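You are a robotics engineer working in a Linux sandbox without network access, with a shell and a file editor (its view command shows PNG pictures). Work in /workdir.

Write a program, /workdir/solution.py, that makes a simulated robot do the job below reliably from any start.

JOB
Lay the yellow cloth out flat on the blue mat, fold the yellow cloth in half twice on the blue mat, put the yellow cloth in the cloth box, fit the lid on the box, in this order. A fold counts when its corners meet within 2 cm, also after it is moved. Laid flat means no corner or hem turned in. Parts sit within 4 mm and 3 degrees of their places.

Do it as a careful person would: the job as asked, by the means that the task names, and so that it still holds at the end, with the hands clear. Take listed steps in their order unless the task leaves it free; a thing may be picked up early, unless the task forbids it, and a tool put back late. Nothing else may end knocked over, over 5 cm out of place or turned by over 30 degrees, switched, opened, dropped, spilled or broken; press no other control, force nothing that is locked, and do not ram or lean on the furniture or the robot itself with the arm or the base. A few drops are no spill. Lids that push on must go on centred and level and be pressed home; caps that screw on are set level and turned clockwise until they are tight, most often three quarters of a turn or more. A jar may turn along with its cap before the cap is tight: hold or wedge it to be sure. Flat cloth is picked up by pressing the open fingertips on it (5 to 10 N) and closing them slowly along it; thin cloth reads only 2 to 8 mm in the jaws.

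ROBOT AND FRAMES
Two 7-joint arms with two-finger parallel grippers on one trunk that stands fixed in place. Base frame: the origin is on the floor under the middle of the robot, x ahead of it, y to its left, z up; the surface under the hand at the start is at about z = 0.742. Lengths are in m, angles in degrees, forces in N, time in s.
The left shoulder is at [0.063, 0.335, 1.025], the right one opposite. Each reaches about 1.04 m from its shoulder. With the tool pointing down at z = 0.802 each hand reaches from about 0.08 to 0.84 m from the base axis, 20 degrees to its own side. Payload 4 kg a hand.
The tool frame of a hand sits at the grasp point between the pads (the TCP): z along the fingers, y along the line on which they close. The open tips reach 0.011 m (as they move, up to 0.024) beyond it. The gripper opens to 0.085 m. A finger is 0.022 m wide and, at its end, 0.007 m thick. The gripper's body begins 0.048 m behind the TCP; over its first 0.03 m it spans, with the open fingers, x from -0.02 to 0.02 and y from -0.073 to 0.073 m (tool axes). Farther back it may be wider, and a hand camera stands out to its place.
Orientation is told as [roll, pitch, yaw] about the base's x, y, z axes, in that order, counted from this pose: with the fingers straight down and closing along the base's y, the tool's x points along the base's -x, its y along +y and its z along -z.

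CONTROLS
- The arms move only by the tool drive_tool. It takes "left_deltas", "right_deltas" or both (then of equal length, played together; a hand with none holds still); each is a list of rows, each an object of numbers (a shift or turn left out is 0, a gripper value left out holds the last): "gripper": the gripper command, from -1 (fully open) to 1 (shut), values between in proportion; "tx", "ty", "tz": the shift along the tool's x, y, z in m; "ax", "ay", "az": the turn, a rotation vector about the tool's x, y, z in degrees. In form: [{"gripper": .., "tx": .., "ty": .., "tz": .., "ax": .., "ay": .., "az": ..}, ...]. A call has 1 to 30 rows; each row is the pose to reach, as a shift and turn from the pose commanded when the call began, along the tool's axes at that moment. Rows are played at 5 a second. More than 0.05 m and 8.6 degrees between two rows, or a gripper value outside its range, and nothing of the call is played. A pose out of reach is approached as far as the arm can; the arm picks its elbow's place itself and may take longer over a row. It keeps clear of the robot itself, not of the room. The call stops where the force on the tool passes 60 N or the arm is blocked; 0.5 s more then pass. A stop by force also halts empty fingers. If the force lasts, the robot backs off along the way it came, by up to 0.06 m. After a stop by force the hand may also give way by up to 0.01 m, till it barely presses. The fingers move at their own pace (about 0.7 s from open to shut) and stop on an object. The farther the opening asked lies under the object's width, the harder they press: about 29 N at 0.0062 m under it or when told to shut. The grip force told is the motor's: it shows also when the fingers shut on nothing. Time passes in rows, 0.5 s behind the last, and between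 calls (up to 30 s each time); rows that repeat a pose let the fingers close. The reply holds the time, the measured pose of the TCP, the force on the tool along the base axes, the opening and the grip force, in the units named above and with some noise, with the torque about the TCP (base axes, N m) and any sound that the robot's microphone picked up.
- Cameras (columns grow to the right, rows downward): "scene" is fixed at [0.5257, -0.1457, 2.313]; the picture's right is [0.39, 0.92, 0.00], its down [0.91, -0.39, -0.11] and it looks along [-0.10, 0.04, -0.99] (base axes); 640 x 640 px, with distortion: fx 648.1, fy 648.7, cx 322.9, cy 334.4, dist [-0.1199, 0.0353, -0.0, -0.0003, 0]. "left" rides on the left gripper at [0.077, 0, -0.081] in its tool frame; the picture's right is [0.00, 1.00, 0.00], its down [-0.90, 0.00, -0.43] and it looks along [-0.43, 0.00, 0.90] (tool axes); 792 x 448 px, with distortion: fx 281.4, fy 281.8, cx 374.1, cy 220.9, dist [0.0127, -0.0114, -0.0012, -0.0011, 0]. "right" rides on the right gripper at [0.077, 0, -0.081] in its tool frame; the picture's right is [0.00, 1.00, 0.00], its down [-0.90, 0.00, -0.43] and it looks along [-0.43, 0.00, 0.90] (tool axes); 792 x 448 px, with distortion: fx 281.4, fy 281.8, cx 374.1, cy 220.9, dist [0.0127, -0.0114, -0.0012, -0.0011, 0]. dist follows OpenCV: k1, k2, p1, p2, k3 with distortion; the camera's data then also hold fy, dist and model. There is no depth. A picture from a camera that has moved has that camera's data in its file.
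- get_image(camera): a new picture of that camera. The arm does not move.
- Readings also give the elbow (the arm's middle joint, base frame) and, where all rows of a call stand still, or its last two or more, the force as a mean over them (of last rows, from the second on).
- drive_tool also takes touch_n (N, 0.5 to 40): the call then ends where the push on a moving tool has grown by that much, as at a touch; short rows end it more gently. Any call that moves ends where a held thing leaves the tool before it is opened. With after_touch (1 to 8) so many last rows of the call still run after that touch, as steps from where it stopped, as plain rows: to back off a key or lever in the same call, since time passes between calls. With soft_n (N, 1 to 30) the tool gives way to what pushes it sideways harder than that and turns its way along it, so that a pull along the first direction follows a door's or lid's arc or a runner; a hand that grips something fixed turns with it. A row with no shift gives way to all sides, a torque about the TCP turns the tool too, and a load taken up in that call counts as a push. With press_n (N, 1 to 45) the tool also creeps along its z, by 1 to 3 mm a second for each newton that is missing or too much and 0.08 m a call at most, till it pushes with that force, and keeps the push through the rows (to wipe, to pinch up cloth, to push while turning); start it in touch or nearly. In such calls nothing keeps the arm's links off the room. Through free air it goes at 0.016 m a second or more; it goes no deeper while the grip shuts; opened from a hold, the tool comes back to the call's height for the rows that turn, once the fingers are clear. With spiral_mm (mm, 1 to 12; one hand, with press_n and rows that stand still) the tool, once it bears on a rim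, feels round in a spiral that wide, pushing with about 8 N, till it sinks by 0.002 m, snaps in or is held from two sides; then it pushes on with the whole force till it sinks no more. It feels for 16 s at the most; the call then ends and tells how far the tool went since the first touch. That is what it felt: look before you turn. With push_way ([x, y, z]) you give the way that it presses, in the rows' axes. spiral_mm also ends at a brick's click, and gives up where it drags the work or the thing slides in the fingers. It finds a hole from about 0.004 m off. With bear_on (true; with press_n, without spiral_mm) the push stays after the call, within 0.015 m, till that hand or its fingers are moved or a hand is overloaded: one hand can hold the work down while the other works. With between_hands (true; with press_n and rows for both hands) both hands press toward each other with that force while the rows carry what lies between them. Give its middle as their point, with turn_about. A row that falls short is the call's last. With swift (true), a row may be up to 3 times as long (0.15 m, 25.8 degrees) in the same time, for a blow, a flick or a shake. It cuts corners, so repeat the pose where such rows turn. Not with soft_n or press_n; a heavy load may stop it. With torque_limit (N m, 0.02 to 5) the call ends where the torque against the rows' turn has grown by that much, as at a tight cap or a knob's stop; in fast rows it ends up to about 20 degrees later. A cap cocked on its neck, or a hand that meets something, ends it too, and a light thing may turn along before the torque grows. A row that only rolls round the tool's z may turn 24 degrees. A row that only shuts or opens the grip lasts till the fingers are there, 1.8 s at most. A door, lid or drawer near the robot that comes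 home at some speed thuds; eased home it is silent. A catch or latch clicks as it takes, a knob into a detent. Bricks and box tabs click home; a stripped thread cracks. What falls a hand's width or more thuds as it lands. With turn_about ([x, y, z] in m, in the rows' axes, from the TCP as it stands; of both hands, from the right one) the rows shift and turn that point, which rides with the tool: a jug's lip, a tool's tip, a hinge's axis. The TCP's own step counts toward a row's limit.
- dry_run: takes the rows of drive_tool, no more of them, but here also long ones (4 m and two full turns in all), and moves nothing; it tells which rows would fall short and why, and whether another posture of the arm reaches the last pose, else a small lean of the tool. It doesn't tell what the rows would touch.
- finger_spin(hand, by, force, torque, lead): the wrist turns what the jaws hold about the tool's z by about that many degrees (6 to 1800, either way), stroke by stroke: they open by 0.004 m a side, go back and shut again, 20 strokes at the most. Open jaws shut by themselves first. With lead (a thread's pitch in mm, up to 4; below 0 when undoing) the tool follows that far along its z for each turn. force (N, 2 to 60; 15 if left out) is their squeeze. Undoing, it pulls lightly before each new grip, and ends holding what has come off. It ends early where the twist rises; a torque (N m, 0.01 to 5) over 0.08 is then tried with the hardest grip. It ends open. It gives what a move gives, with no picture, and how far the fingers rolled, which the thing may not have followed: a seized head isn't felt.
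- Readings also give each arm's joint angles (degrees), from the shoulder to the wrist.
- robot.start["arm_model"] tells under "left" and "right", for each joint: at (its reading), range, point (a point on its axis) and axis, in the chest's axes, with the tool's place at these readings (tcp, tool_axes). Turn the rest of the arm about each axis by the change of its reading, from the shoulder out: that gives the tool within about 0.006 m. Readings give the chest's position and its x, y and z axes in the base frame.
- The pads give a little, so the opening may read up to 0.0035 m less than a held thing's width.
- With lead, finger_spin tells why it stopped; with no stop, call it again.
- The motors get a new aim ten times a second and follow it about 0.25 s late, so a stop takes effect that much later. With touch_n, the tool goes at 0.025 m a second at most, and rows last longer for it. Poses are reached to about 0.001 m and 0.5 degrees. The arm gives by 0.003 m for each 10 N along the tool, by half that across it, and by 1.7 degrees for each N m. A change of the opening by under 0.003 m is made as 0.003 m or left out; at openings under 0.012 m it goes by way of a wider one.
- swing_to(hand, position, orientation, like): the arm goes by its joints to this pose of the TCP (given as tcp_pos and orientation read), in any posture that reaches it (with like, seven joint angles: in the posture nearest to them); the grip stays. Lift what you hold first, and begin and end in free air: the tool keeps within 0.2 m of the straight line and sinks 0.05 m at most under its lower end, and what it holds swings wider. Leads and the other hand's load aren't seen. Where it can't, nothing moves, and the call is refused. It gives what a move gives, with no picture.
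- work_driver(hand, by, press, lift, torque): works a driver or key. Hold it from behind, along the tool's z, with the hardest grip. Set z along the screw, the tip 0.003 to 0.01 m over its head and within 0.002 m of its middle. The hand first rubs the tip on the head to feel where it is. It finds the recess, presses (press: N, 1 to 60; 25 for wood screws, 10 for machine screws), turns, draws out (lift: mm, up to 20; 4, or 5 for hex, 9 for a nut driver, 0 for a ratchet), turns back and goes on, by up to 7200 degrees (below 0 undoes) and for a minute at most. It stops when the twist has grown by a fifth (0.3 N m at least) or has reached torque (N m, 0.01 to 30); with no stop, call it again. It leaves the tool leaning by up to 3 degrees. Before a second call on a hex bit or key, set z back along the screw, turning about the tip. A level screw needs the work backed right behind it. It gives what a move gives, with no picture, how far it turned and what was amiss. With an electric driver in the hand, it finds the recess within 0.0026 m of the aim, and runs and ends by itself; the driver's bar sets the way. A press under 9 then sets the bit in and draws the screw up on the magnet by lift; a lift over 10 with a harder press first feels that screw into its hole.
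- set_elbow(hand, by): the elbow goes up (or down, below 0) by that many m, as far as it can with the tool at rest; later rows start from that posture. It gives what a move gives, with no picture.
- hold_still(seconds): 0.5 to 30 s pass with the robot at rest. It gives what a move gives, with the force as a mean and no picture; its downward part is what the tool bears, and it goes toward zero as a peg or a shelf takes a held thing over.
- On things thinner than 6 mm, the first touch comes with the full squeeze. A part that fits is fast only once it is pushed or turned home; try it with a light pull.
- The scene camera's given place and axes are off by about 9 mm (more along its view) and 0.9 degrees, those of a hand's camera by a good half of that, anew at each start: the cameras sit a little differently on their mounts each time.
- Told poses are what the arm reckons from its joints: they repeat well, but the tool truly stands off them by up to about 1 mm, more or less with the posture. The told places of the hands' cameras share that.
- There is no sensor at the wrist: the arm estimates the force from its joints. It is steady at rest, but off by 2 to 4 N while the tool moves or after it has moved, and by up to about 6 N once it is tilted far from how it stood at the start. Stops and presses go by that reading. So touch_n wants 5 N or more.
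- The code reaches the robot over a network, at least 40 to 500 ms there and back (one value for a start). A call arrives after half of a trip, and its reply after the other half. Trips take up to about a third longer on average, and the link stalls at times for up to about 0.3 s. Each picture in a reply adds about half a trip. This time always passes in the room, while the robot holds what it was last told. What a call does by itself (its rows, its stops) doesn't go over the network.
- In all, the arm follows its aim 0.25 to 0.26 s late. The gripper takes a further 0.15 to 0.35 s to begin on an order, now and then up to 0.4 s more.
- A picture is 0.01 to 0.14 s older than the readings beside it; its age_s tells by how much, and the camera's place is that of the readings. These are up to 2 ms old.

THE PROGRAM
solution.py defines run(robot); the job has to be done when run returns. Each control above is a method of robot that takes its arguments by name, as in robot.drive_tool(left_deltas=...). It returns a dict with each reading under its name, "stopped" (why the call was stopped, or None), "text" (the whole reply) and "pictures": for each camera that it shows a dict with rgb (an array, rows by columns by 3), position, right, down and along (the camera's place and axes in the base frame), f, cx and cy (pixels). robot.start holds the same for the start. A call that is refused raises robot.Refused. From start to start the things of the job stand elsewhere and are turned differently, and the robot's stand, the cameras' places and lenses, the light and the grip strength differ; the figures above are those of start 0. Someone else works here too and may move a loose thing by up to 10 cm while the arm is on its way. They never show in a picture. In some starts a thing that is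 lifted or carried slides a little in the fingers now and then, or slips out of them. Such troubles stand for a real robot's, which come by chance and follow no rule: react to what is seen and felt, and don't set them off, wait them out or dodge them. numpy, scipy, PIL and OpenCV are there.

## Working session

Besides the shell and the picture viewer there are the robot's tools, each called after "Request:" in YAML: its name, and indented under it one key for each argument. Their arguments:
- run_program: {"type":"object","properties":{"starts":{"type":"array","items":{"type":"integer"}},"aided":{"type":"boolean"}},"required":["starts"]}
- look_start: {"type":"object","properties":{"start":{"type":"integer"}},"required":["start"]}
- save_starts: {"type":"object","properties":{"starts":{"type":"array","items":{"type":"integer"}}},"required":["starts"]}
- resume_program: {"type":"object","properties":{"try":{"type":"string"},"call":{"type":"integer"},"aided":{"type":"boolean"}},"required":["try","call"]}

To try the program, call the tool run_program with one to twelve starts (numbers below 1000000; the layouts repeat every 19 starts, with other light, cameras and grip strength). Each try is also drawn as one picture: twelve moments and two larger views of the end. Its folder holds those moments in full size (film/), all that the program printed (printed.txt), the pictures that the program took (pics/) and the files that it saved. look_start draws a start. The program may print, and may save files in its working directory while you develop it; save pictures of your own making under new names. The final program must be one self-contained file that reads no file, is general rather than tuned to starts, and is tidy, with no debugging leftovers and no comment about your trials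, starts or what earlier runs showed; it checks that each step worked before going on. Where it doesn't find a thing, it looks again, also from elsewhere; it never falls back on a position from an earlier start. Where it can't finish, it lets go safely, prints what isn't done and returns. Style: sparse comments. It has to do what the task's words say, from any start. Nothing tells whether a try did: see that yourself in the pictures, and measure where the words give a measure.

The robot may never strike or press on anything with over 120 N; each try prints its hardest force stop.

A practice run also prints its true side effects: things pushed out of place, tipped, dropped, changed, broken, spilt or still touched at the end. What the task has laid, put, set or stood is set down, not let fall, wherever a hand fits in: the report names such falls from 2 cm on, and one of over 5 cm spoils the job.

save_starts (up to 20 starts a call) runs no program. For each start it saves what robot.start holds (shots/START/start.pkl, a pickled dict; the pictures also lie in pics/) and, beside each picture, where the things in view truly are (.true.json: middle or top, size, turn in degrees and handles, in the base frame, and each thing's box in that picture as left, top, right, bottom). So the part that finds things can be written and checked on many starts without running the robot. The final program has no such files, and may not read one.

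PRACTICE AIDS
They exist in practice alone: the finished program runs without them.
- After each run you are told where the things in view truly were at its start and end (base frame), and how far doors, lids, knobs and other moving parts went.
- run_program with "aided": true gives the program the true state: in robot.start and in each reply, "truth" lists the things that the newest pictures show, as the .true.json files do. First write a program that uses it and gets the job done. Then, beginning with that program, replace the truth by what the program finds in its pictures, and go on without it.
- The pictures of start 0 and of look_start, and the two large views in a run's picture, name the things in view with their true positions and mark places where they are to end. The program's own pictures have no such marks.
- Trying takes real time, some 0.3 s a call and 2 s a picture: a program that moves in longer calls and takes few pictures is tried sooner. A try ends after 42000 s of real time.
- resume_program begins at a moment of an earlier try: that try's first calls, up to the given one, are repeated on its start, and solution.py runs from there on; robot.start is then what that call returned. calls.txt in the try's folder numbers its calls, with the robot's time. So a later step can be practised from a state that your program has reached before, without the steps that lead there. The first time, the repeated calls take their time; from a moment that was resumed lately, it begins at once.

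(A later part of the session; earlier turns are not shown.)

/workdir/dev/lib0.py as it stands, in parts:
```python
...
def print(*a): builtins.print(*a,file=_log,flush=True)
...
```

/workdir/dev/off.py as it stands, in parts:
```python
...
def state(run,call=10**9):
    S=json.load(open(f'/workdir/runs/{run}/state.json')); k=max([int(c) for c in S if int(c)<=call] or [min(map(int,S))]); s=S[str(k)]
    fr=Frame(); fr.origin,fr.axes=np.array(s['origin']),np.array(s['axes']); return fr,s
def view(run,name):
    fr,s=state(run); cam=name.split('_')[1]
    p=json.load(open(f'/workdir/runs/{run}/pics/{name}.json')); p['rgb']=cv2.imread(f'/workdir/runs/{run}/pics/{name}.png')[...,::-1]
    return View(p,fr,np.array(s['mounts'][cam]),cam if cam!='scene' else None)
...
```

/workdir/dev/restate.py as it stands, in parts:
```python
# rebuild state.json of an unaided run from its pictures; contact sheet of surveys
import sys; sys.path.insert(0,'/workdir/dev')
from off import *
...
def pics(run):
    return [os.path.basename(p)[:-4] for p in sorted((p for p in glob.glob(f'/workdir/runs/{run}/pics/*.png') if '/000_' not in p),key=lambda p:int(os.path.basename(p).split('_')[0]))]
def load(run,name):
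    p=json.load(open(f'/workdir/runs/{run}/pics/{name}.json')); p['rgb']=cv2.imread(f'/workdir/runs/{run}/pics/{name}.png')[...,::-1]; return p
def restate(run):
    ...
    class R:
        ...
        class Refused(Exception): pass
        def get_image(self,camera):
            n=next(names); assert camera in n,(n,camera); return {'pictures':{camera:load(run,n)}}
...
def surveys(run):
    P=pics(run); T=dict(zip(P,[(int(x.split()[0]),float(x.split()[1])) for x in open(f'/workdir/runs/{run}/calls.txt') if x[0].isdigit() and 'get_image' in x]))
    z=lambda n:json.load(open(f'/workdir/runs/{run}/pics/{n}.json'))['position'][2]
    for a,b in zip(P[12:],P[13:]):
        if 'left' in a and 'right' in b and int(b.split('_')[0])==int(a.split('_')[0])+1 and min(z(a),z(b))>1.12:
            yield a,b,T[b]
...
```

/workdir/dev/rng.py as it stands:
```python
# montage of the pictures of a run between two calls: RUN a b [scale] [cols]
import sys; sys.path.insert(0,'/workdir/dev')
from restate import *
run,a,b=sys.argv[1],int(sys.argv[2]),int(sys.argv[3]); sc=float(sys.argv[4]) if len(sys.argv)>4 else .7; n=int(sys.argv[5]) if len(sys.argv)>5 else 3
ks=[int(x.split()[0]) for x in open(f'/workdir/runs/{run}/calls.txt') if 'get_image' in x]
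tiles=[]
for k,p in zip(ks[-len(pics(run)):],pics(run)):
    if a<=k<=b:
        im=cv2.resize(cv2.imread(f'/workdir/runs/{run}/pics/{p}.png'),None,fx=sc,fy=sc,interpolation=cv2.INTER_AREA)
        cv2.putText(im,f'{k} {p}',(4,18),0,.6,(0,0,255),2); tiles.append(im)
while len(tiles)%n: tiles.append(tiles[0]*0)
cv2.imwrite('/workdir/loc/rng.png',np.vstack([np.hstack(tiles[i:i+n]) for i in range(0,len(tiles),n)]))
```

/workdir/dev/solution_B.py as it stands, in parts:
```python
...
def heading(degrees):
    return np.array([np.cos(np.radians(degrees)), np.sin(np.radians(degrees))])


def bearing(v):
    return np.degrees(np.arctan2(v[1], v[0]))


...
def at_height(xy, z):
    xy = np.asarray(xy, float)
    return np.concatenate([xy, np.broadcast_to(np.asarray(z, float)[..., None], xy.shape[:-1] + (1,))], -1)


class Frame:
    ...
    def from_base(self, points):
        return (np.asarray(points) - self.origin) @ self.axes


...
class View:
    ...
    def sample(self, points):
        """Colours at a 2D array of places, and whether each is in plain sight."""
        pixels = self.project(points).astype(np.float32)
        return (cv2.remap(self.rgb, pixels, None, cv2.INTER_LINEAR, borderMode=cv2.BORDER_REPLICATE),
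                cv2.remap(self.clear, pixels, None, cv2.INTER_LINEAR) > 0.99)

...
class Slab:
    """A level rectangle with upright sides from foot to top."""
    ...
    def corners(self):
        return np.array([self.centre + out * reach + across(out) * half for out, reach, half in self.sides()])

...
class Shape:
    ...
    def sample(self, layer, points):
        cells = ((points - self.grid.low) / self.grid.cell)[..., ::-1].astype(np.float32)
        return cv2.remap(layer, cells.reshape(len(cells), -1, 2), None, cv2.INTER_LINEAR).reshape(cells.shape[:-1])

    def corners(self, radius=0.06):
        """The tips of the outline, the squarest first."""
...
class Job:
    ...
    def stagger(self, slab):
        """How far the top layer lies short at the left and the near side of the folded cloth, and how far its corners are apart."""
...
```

View /workdir/loc/rng.png

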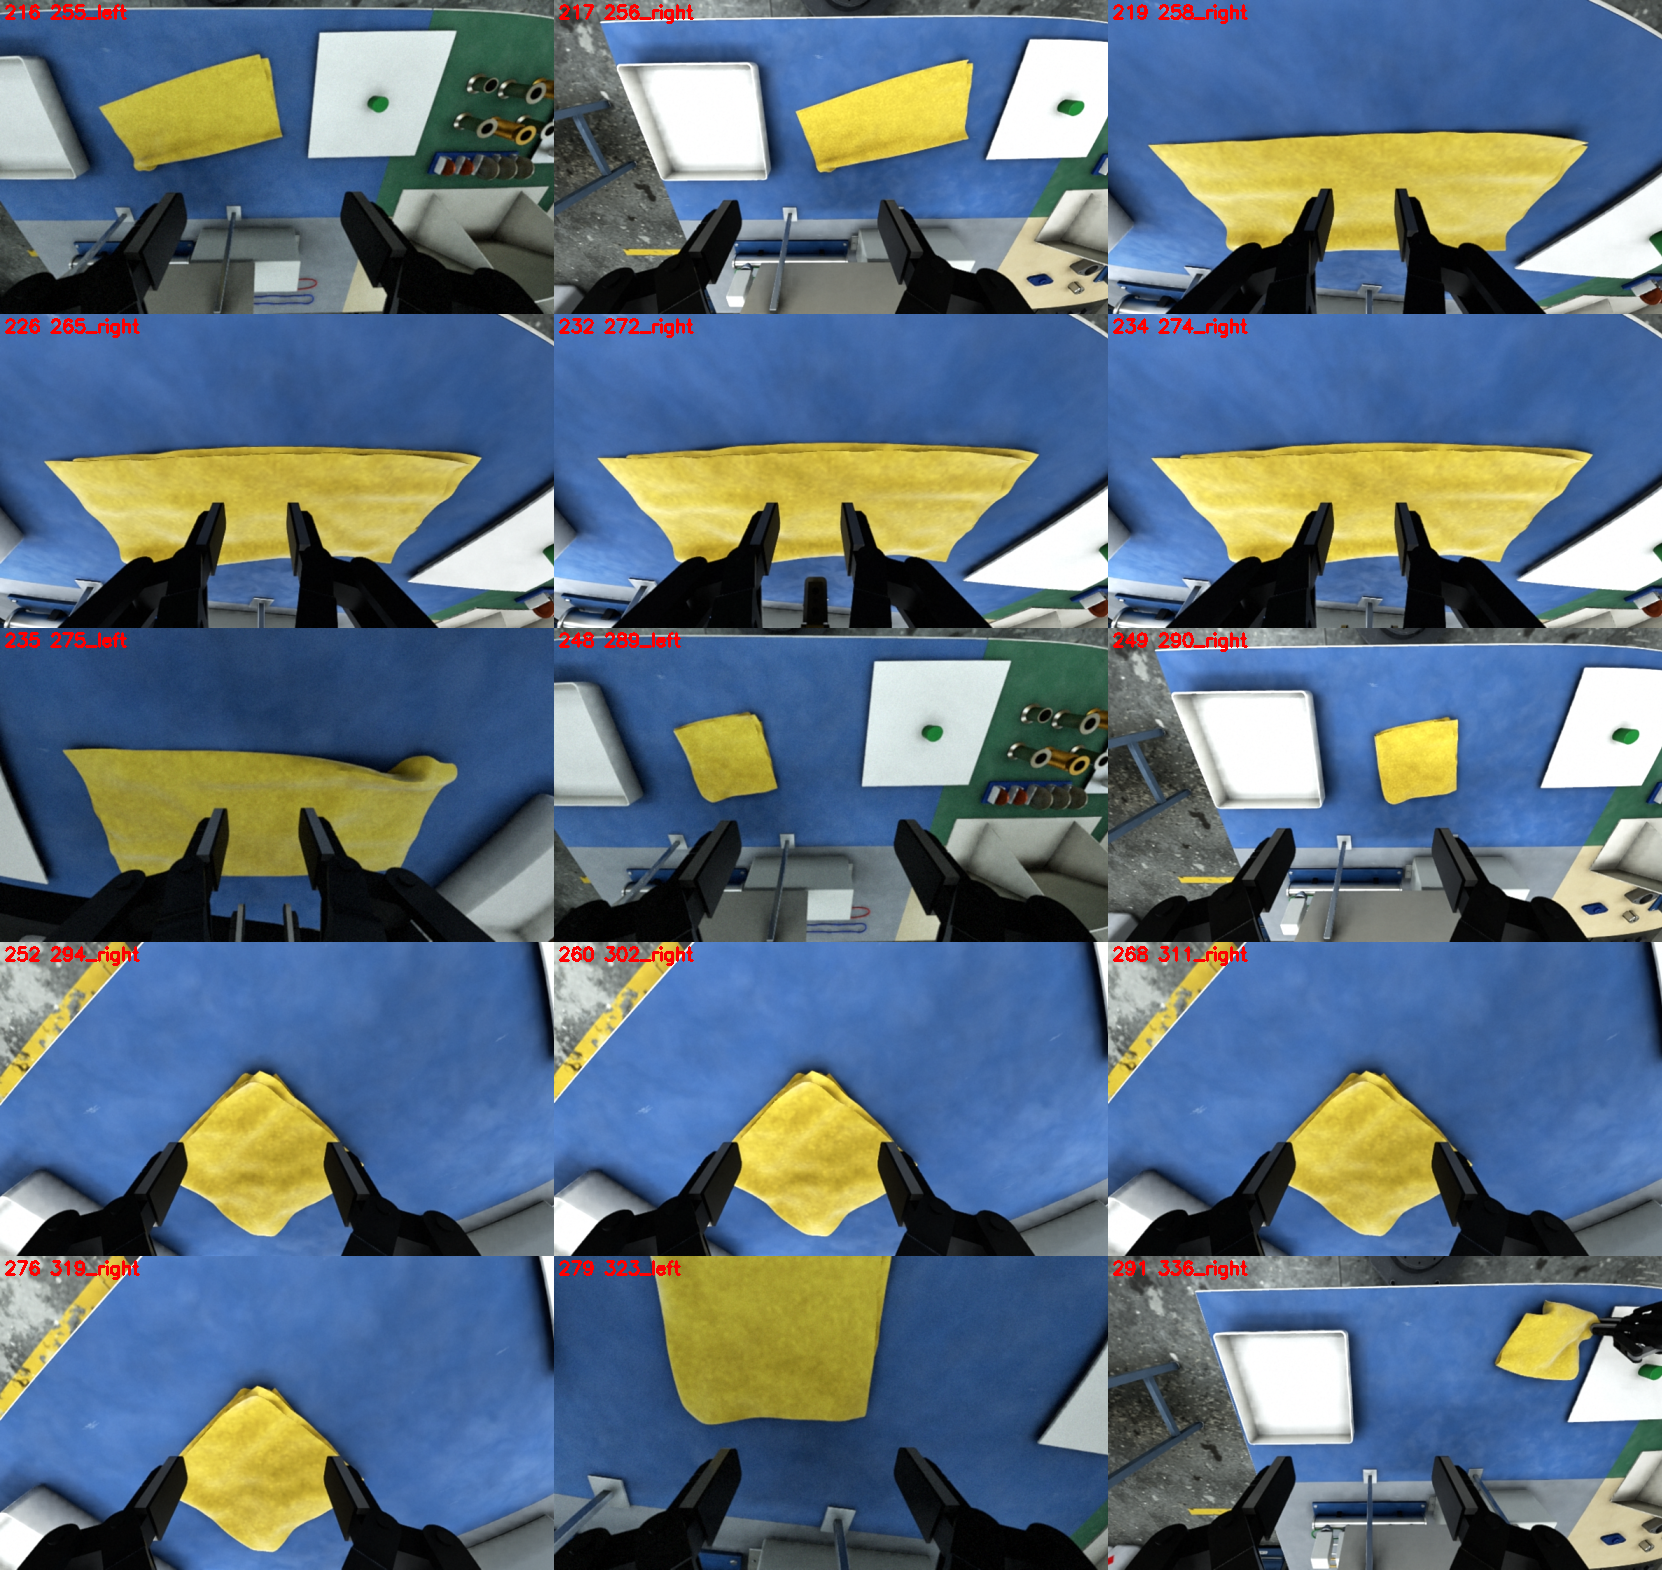

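```bash
cd /workdir && cat > dev/stag.py <<'E'
# all close looks at the folded corner in unaided runs
import sys; sys.path.insert(0,'/workdir/dev')
from restate import *
tiles=[]
for run in sys.argv[1:]:
    ks=[int(x.split()[0]) for x in open(f'/workdir/runs/{run}/calls.txt') if 'get_image' in x]
    P=pics(run); ks=dict(zip(P,ks[-len(P):]))
    fr,s=state(run)
    for n in P:
        if 'right' not in n: continue
        p=json.load(open(f'/workdir/runs/{run}/pics/{n}.json'))
        pos=fr.from_base(p['position'])
        if abs(pos[2]-(0.075+0.025+0.081))>0.004: continue
        v=view(run,n); r=np.array(p['right'])@fr.axes; yaw=bearing(r)-90+45
        tipxy=pos[:2]+0.077*heading(yaw-45); cxy=tipxy-0.035*heading(yaw-45)
        slab=Slab((0,0),yaw,0.18,0,0); slab.centre=cxy-slab.corners()[1]
        class J(Job):
            def __init__(s): pass
            def park(s,h): pass
            def travel(s,*a): pass
            def look(s,h): return v
        try: st,ap=J().stagger(slab)
        except Exception as e: print(run,n,e); continue
        g=np.mgrid[-0.02:0.07:0.0003,-0.02:0.07:0.0003].T
        im=v.sample(at_height(cxy+g@np.array([heading(yaw-90),heading(yaw)]),0.005))[0][::-1,:,::-1].astype(np.uint8).copy()
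        t=f"{run.split('start')[1]}:{ks[n]} {st[0]*1000:.0f},{st[1]*1000:.0f} ap{ap*1000:.0f}"
        cv2.putText(im,t,(3,16),0,.55,(0,0,200),2); tiles.append(im); print(t)
n=6
while len(tiles)%n: tiles.append(tiles[0]*0)
cv2.imwrite('/workdir/loc/rng.png',np.vstack([np.hstack(tiles[i:i+n]) for i in range(0,len(tiles),n)]))
E
python3 dev/stag.py $(cd runs; ls -d 103_start*) | tr '\n' ';'
```

```text
102:162 0,7 ap7;102:186 13,0 ap16;102:194 8,0 ap18;103_start102 261_right the cloth is not in sight;103:362 21,5 ap31;103:370 15,4 ap21;103:378 13,2 ap18;103:386 12,0 ap16;103:408 12,6 ap18;103_start103 490_right the cloth is not in sight;104:237 0,23 ap23;104:637 0,0 ap0;104:705 0,22 ap22;105:158 0,12 ap12;105:175 0,11 ap11;105:195 0,4 ap4;103_start105 264_right the cloth is not in sight;106:369 19,4 ap26;106:377 10,5 ap15;106:399 30,0 ap37;106:407 15,2 ap18;106:415 12,0 ap18;103_start106 496_right the cloth is not in sight;107:239 3,12 ap16;107:261 0,6 ap6;103_start107 352_right the cloth is not in sight;108:520 5,7 ap17;108:542 0,0 ap6;103_start108 630_right the cloth is not in sight;109:212 0,12 ap12;109:234 0,9 ap9;103_start109 305_right the cloth is not in sight;110:195 0,10 ap10;110:217 16,0 ap16;110:225 10,0 ap10;103_start110 297_right the cloth is not in sight;111:168 0,5 ap6;111:191 0,0 ap3;103_start111 259_right the cloth is not in sight;112:252 12,6 ap24;112:260 12,4 ap25;112:268 11,4 ap24;112:276 12,4 ap26;113:416 0,17 ap28;113:424 0,10 ap18;113:432 0,9 ap18;113:454 0,10 ap10;103_start113 536_right the cloth is not in sight;
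```

View /workdir/loc/rng.png

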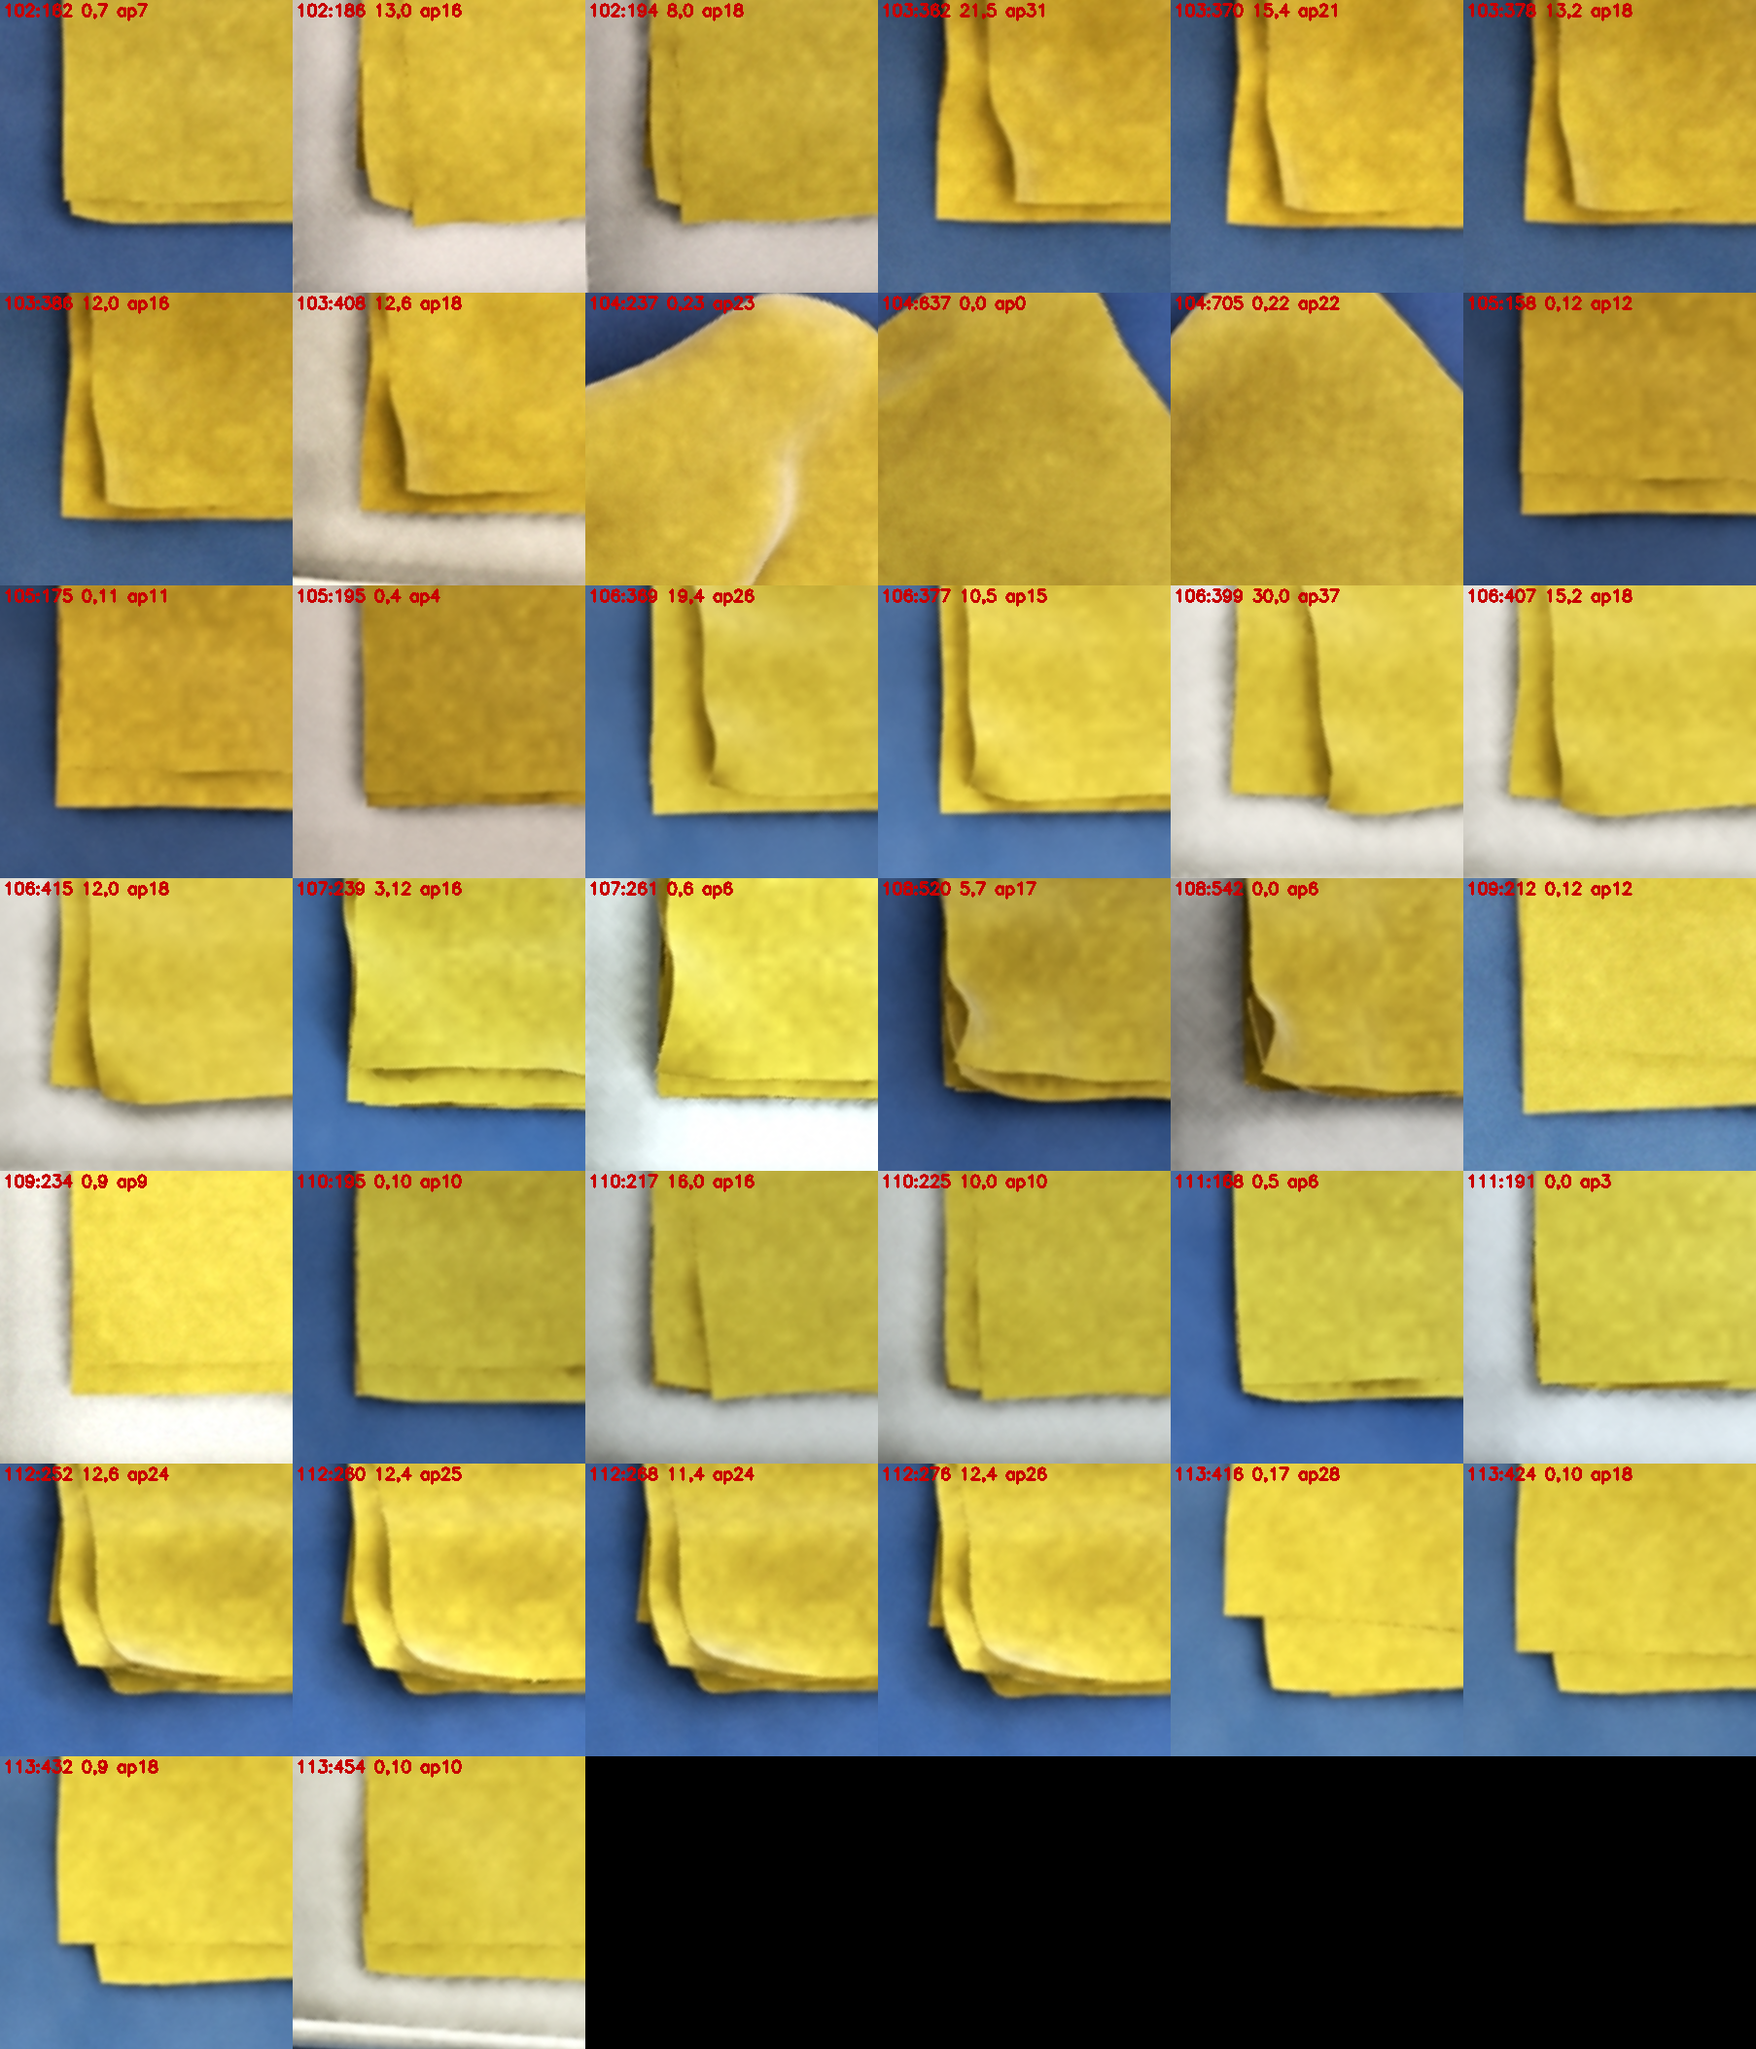

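```bash
cd /workdir && python3 - <<'E'
import cv2,numpy as np
ims=[cv2.imread(f'loc/sheet_103_start{s}.png') for s in (103,108)]
cv2.imwrite('loc/a.png',np.vstack(ims))
ims=[cv2.imread(f'loc/sheet_103_start{s}.png') for s in (106,113)]
cv2.imwrite('loc/b.png',np.vstack(ims))
E
python3 dev/rng.py 103_start104 169 222 0.7 3
```

```text
(no output)
```

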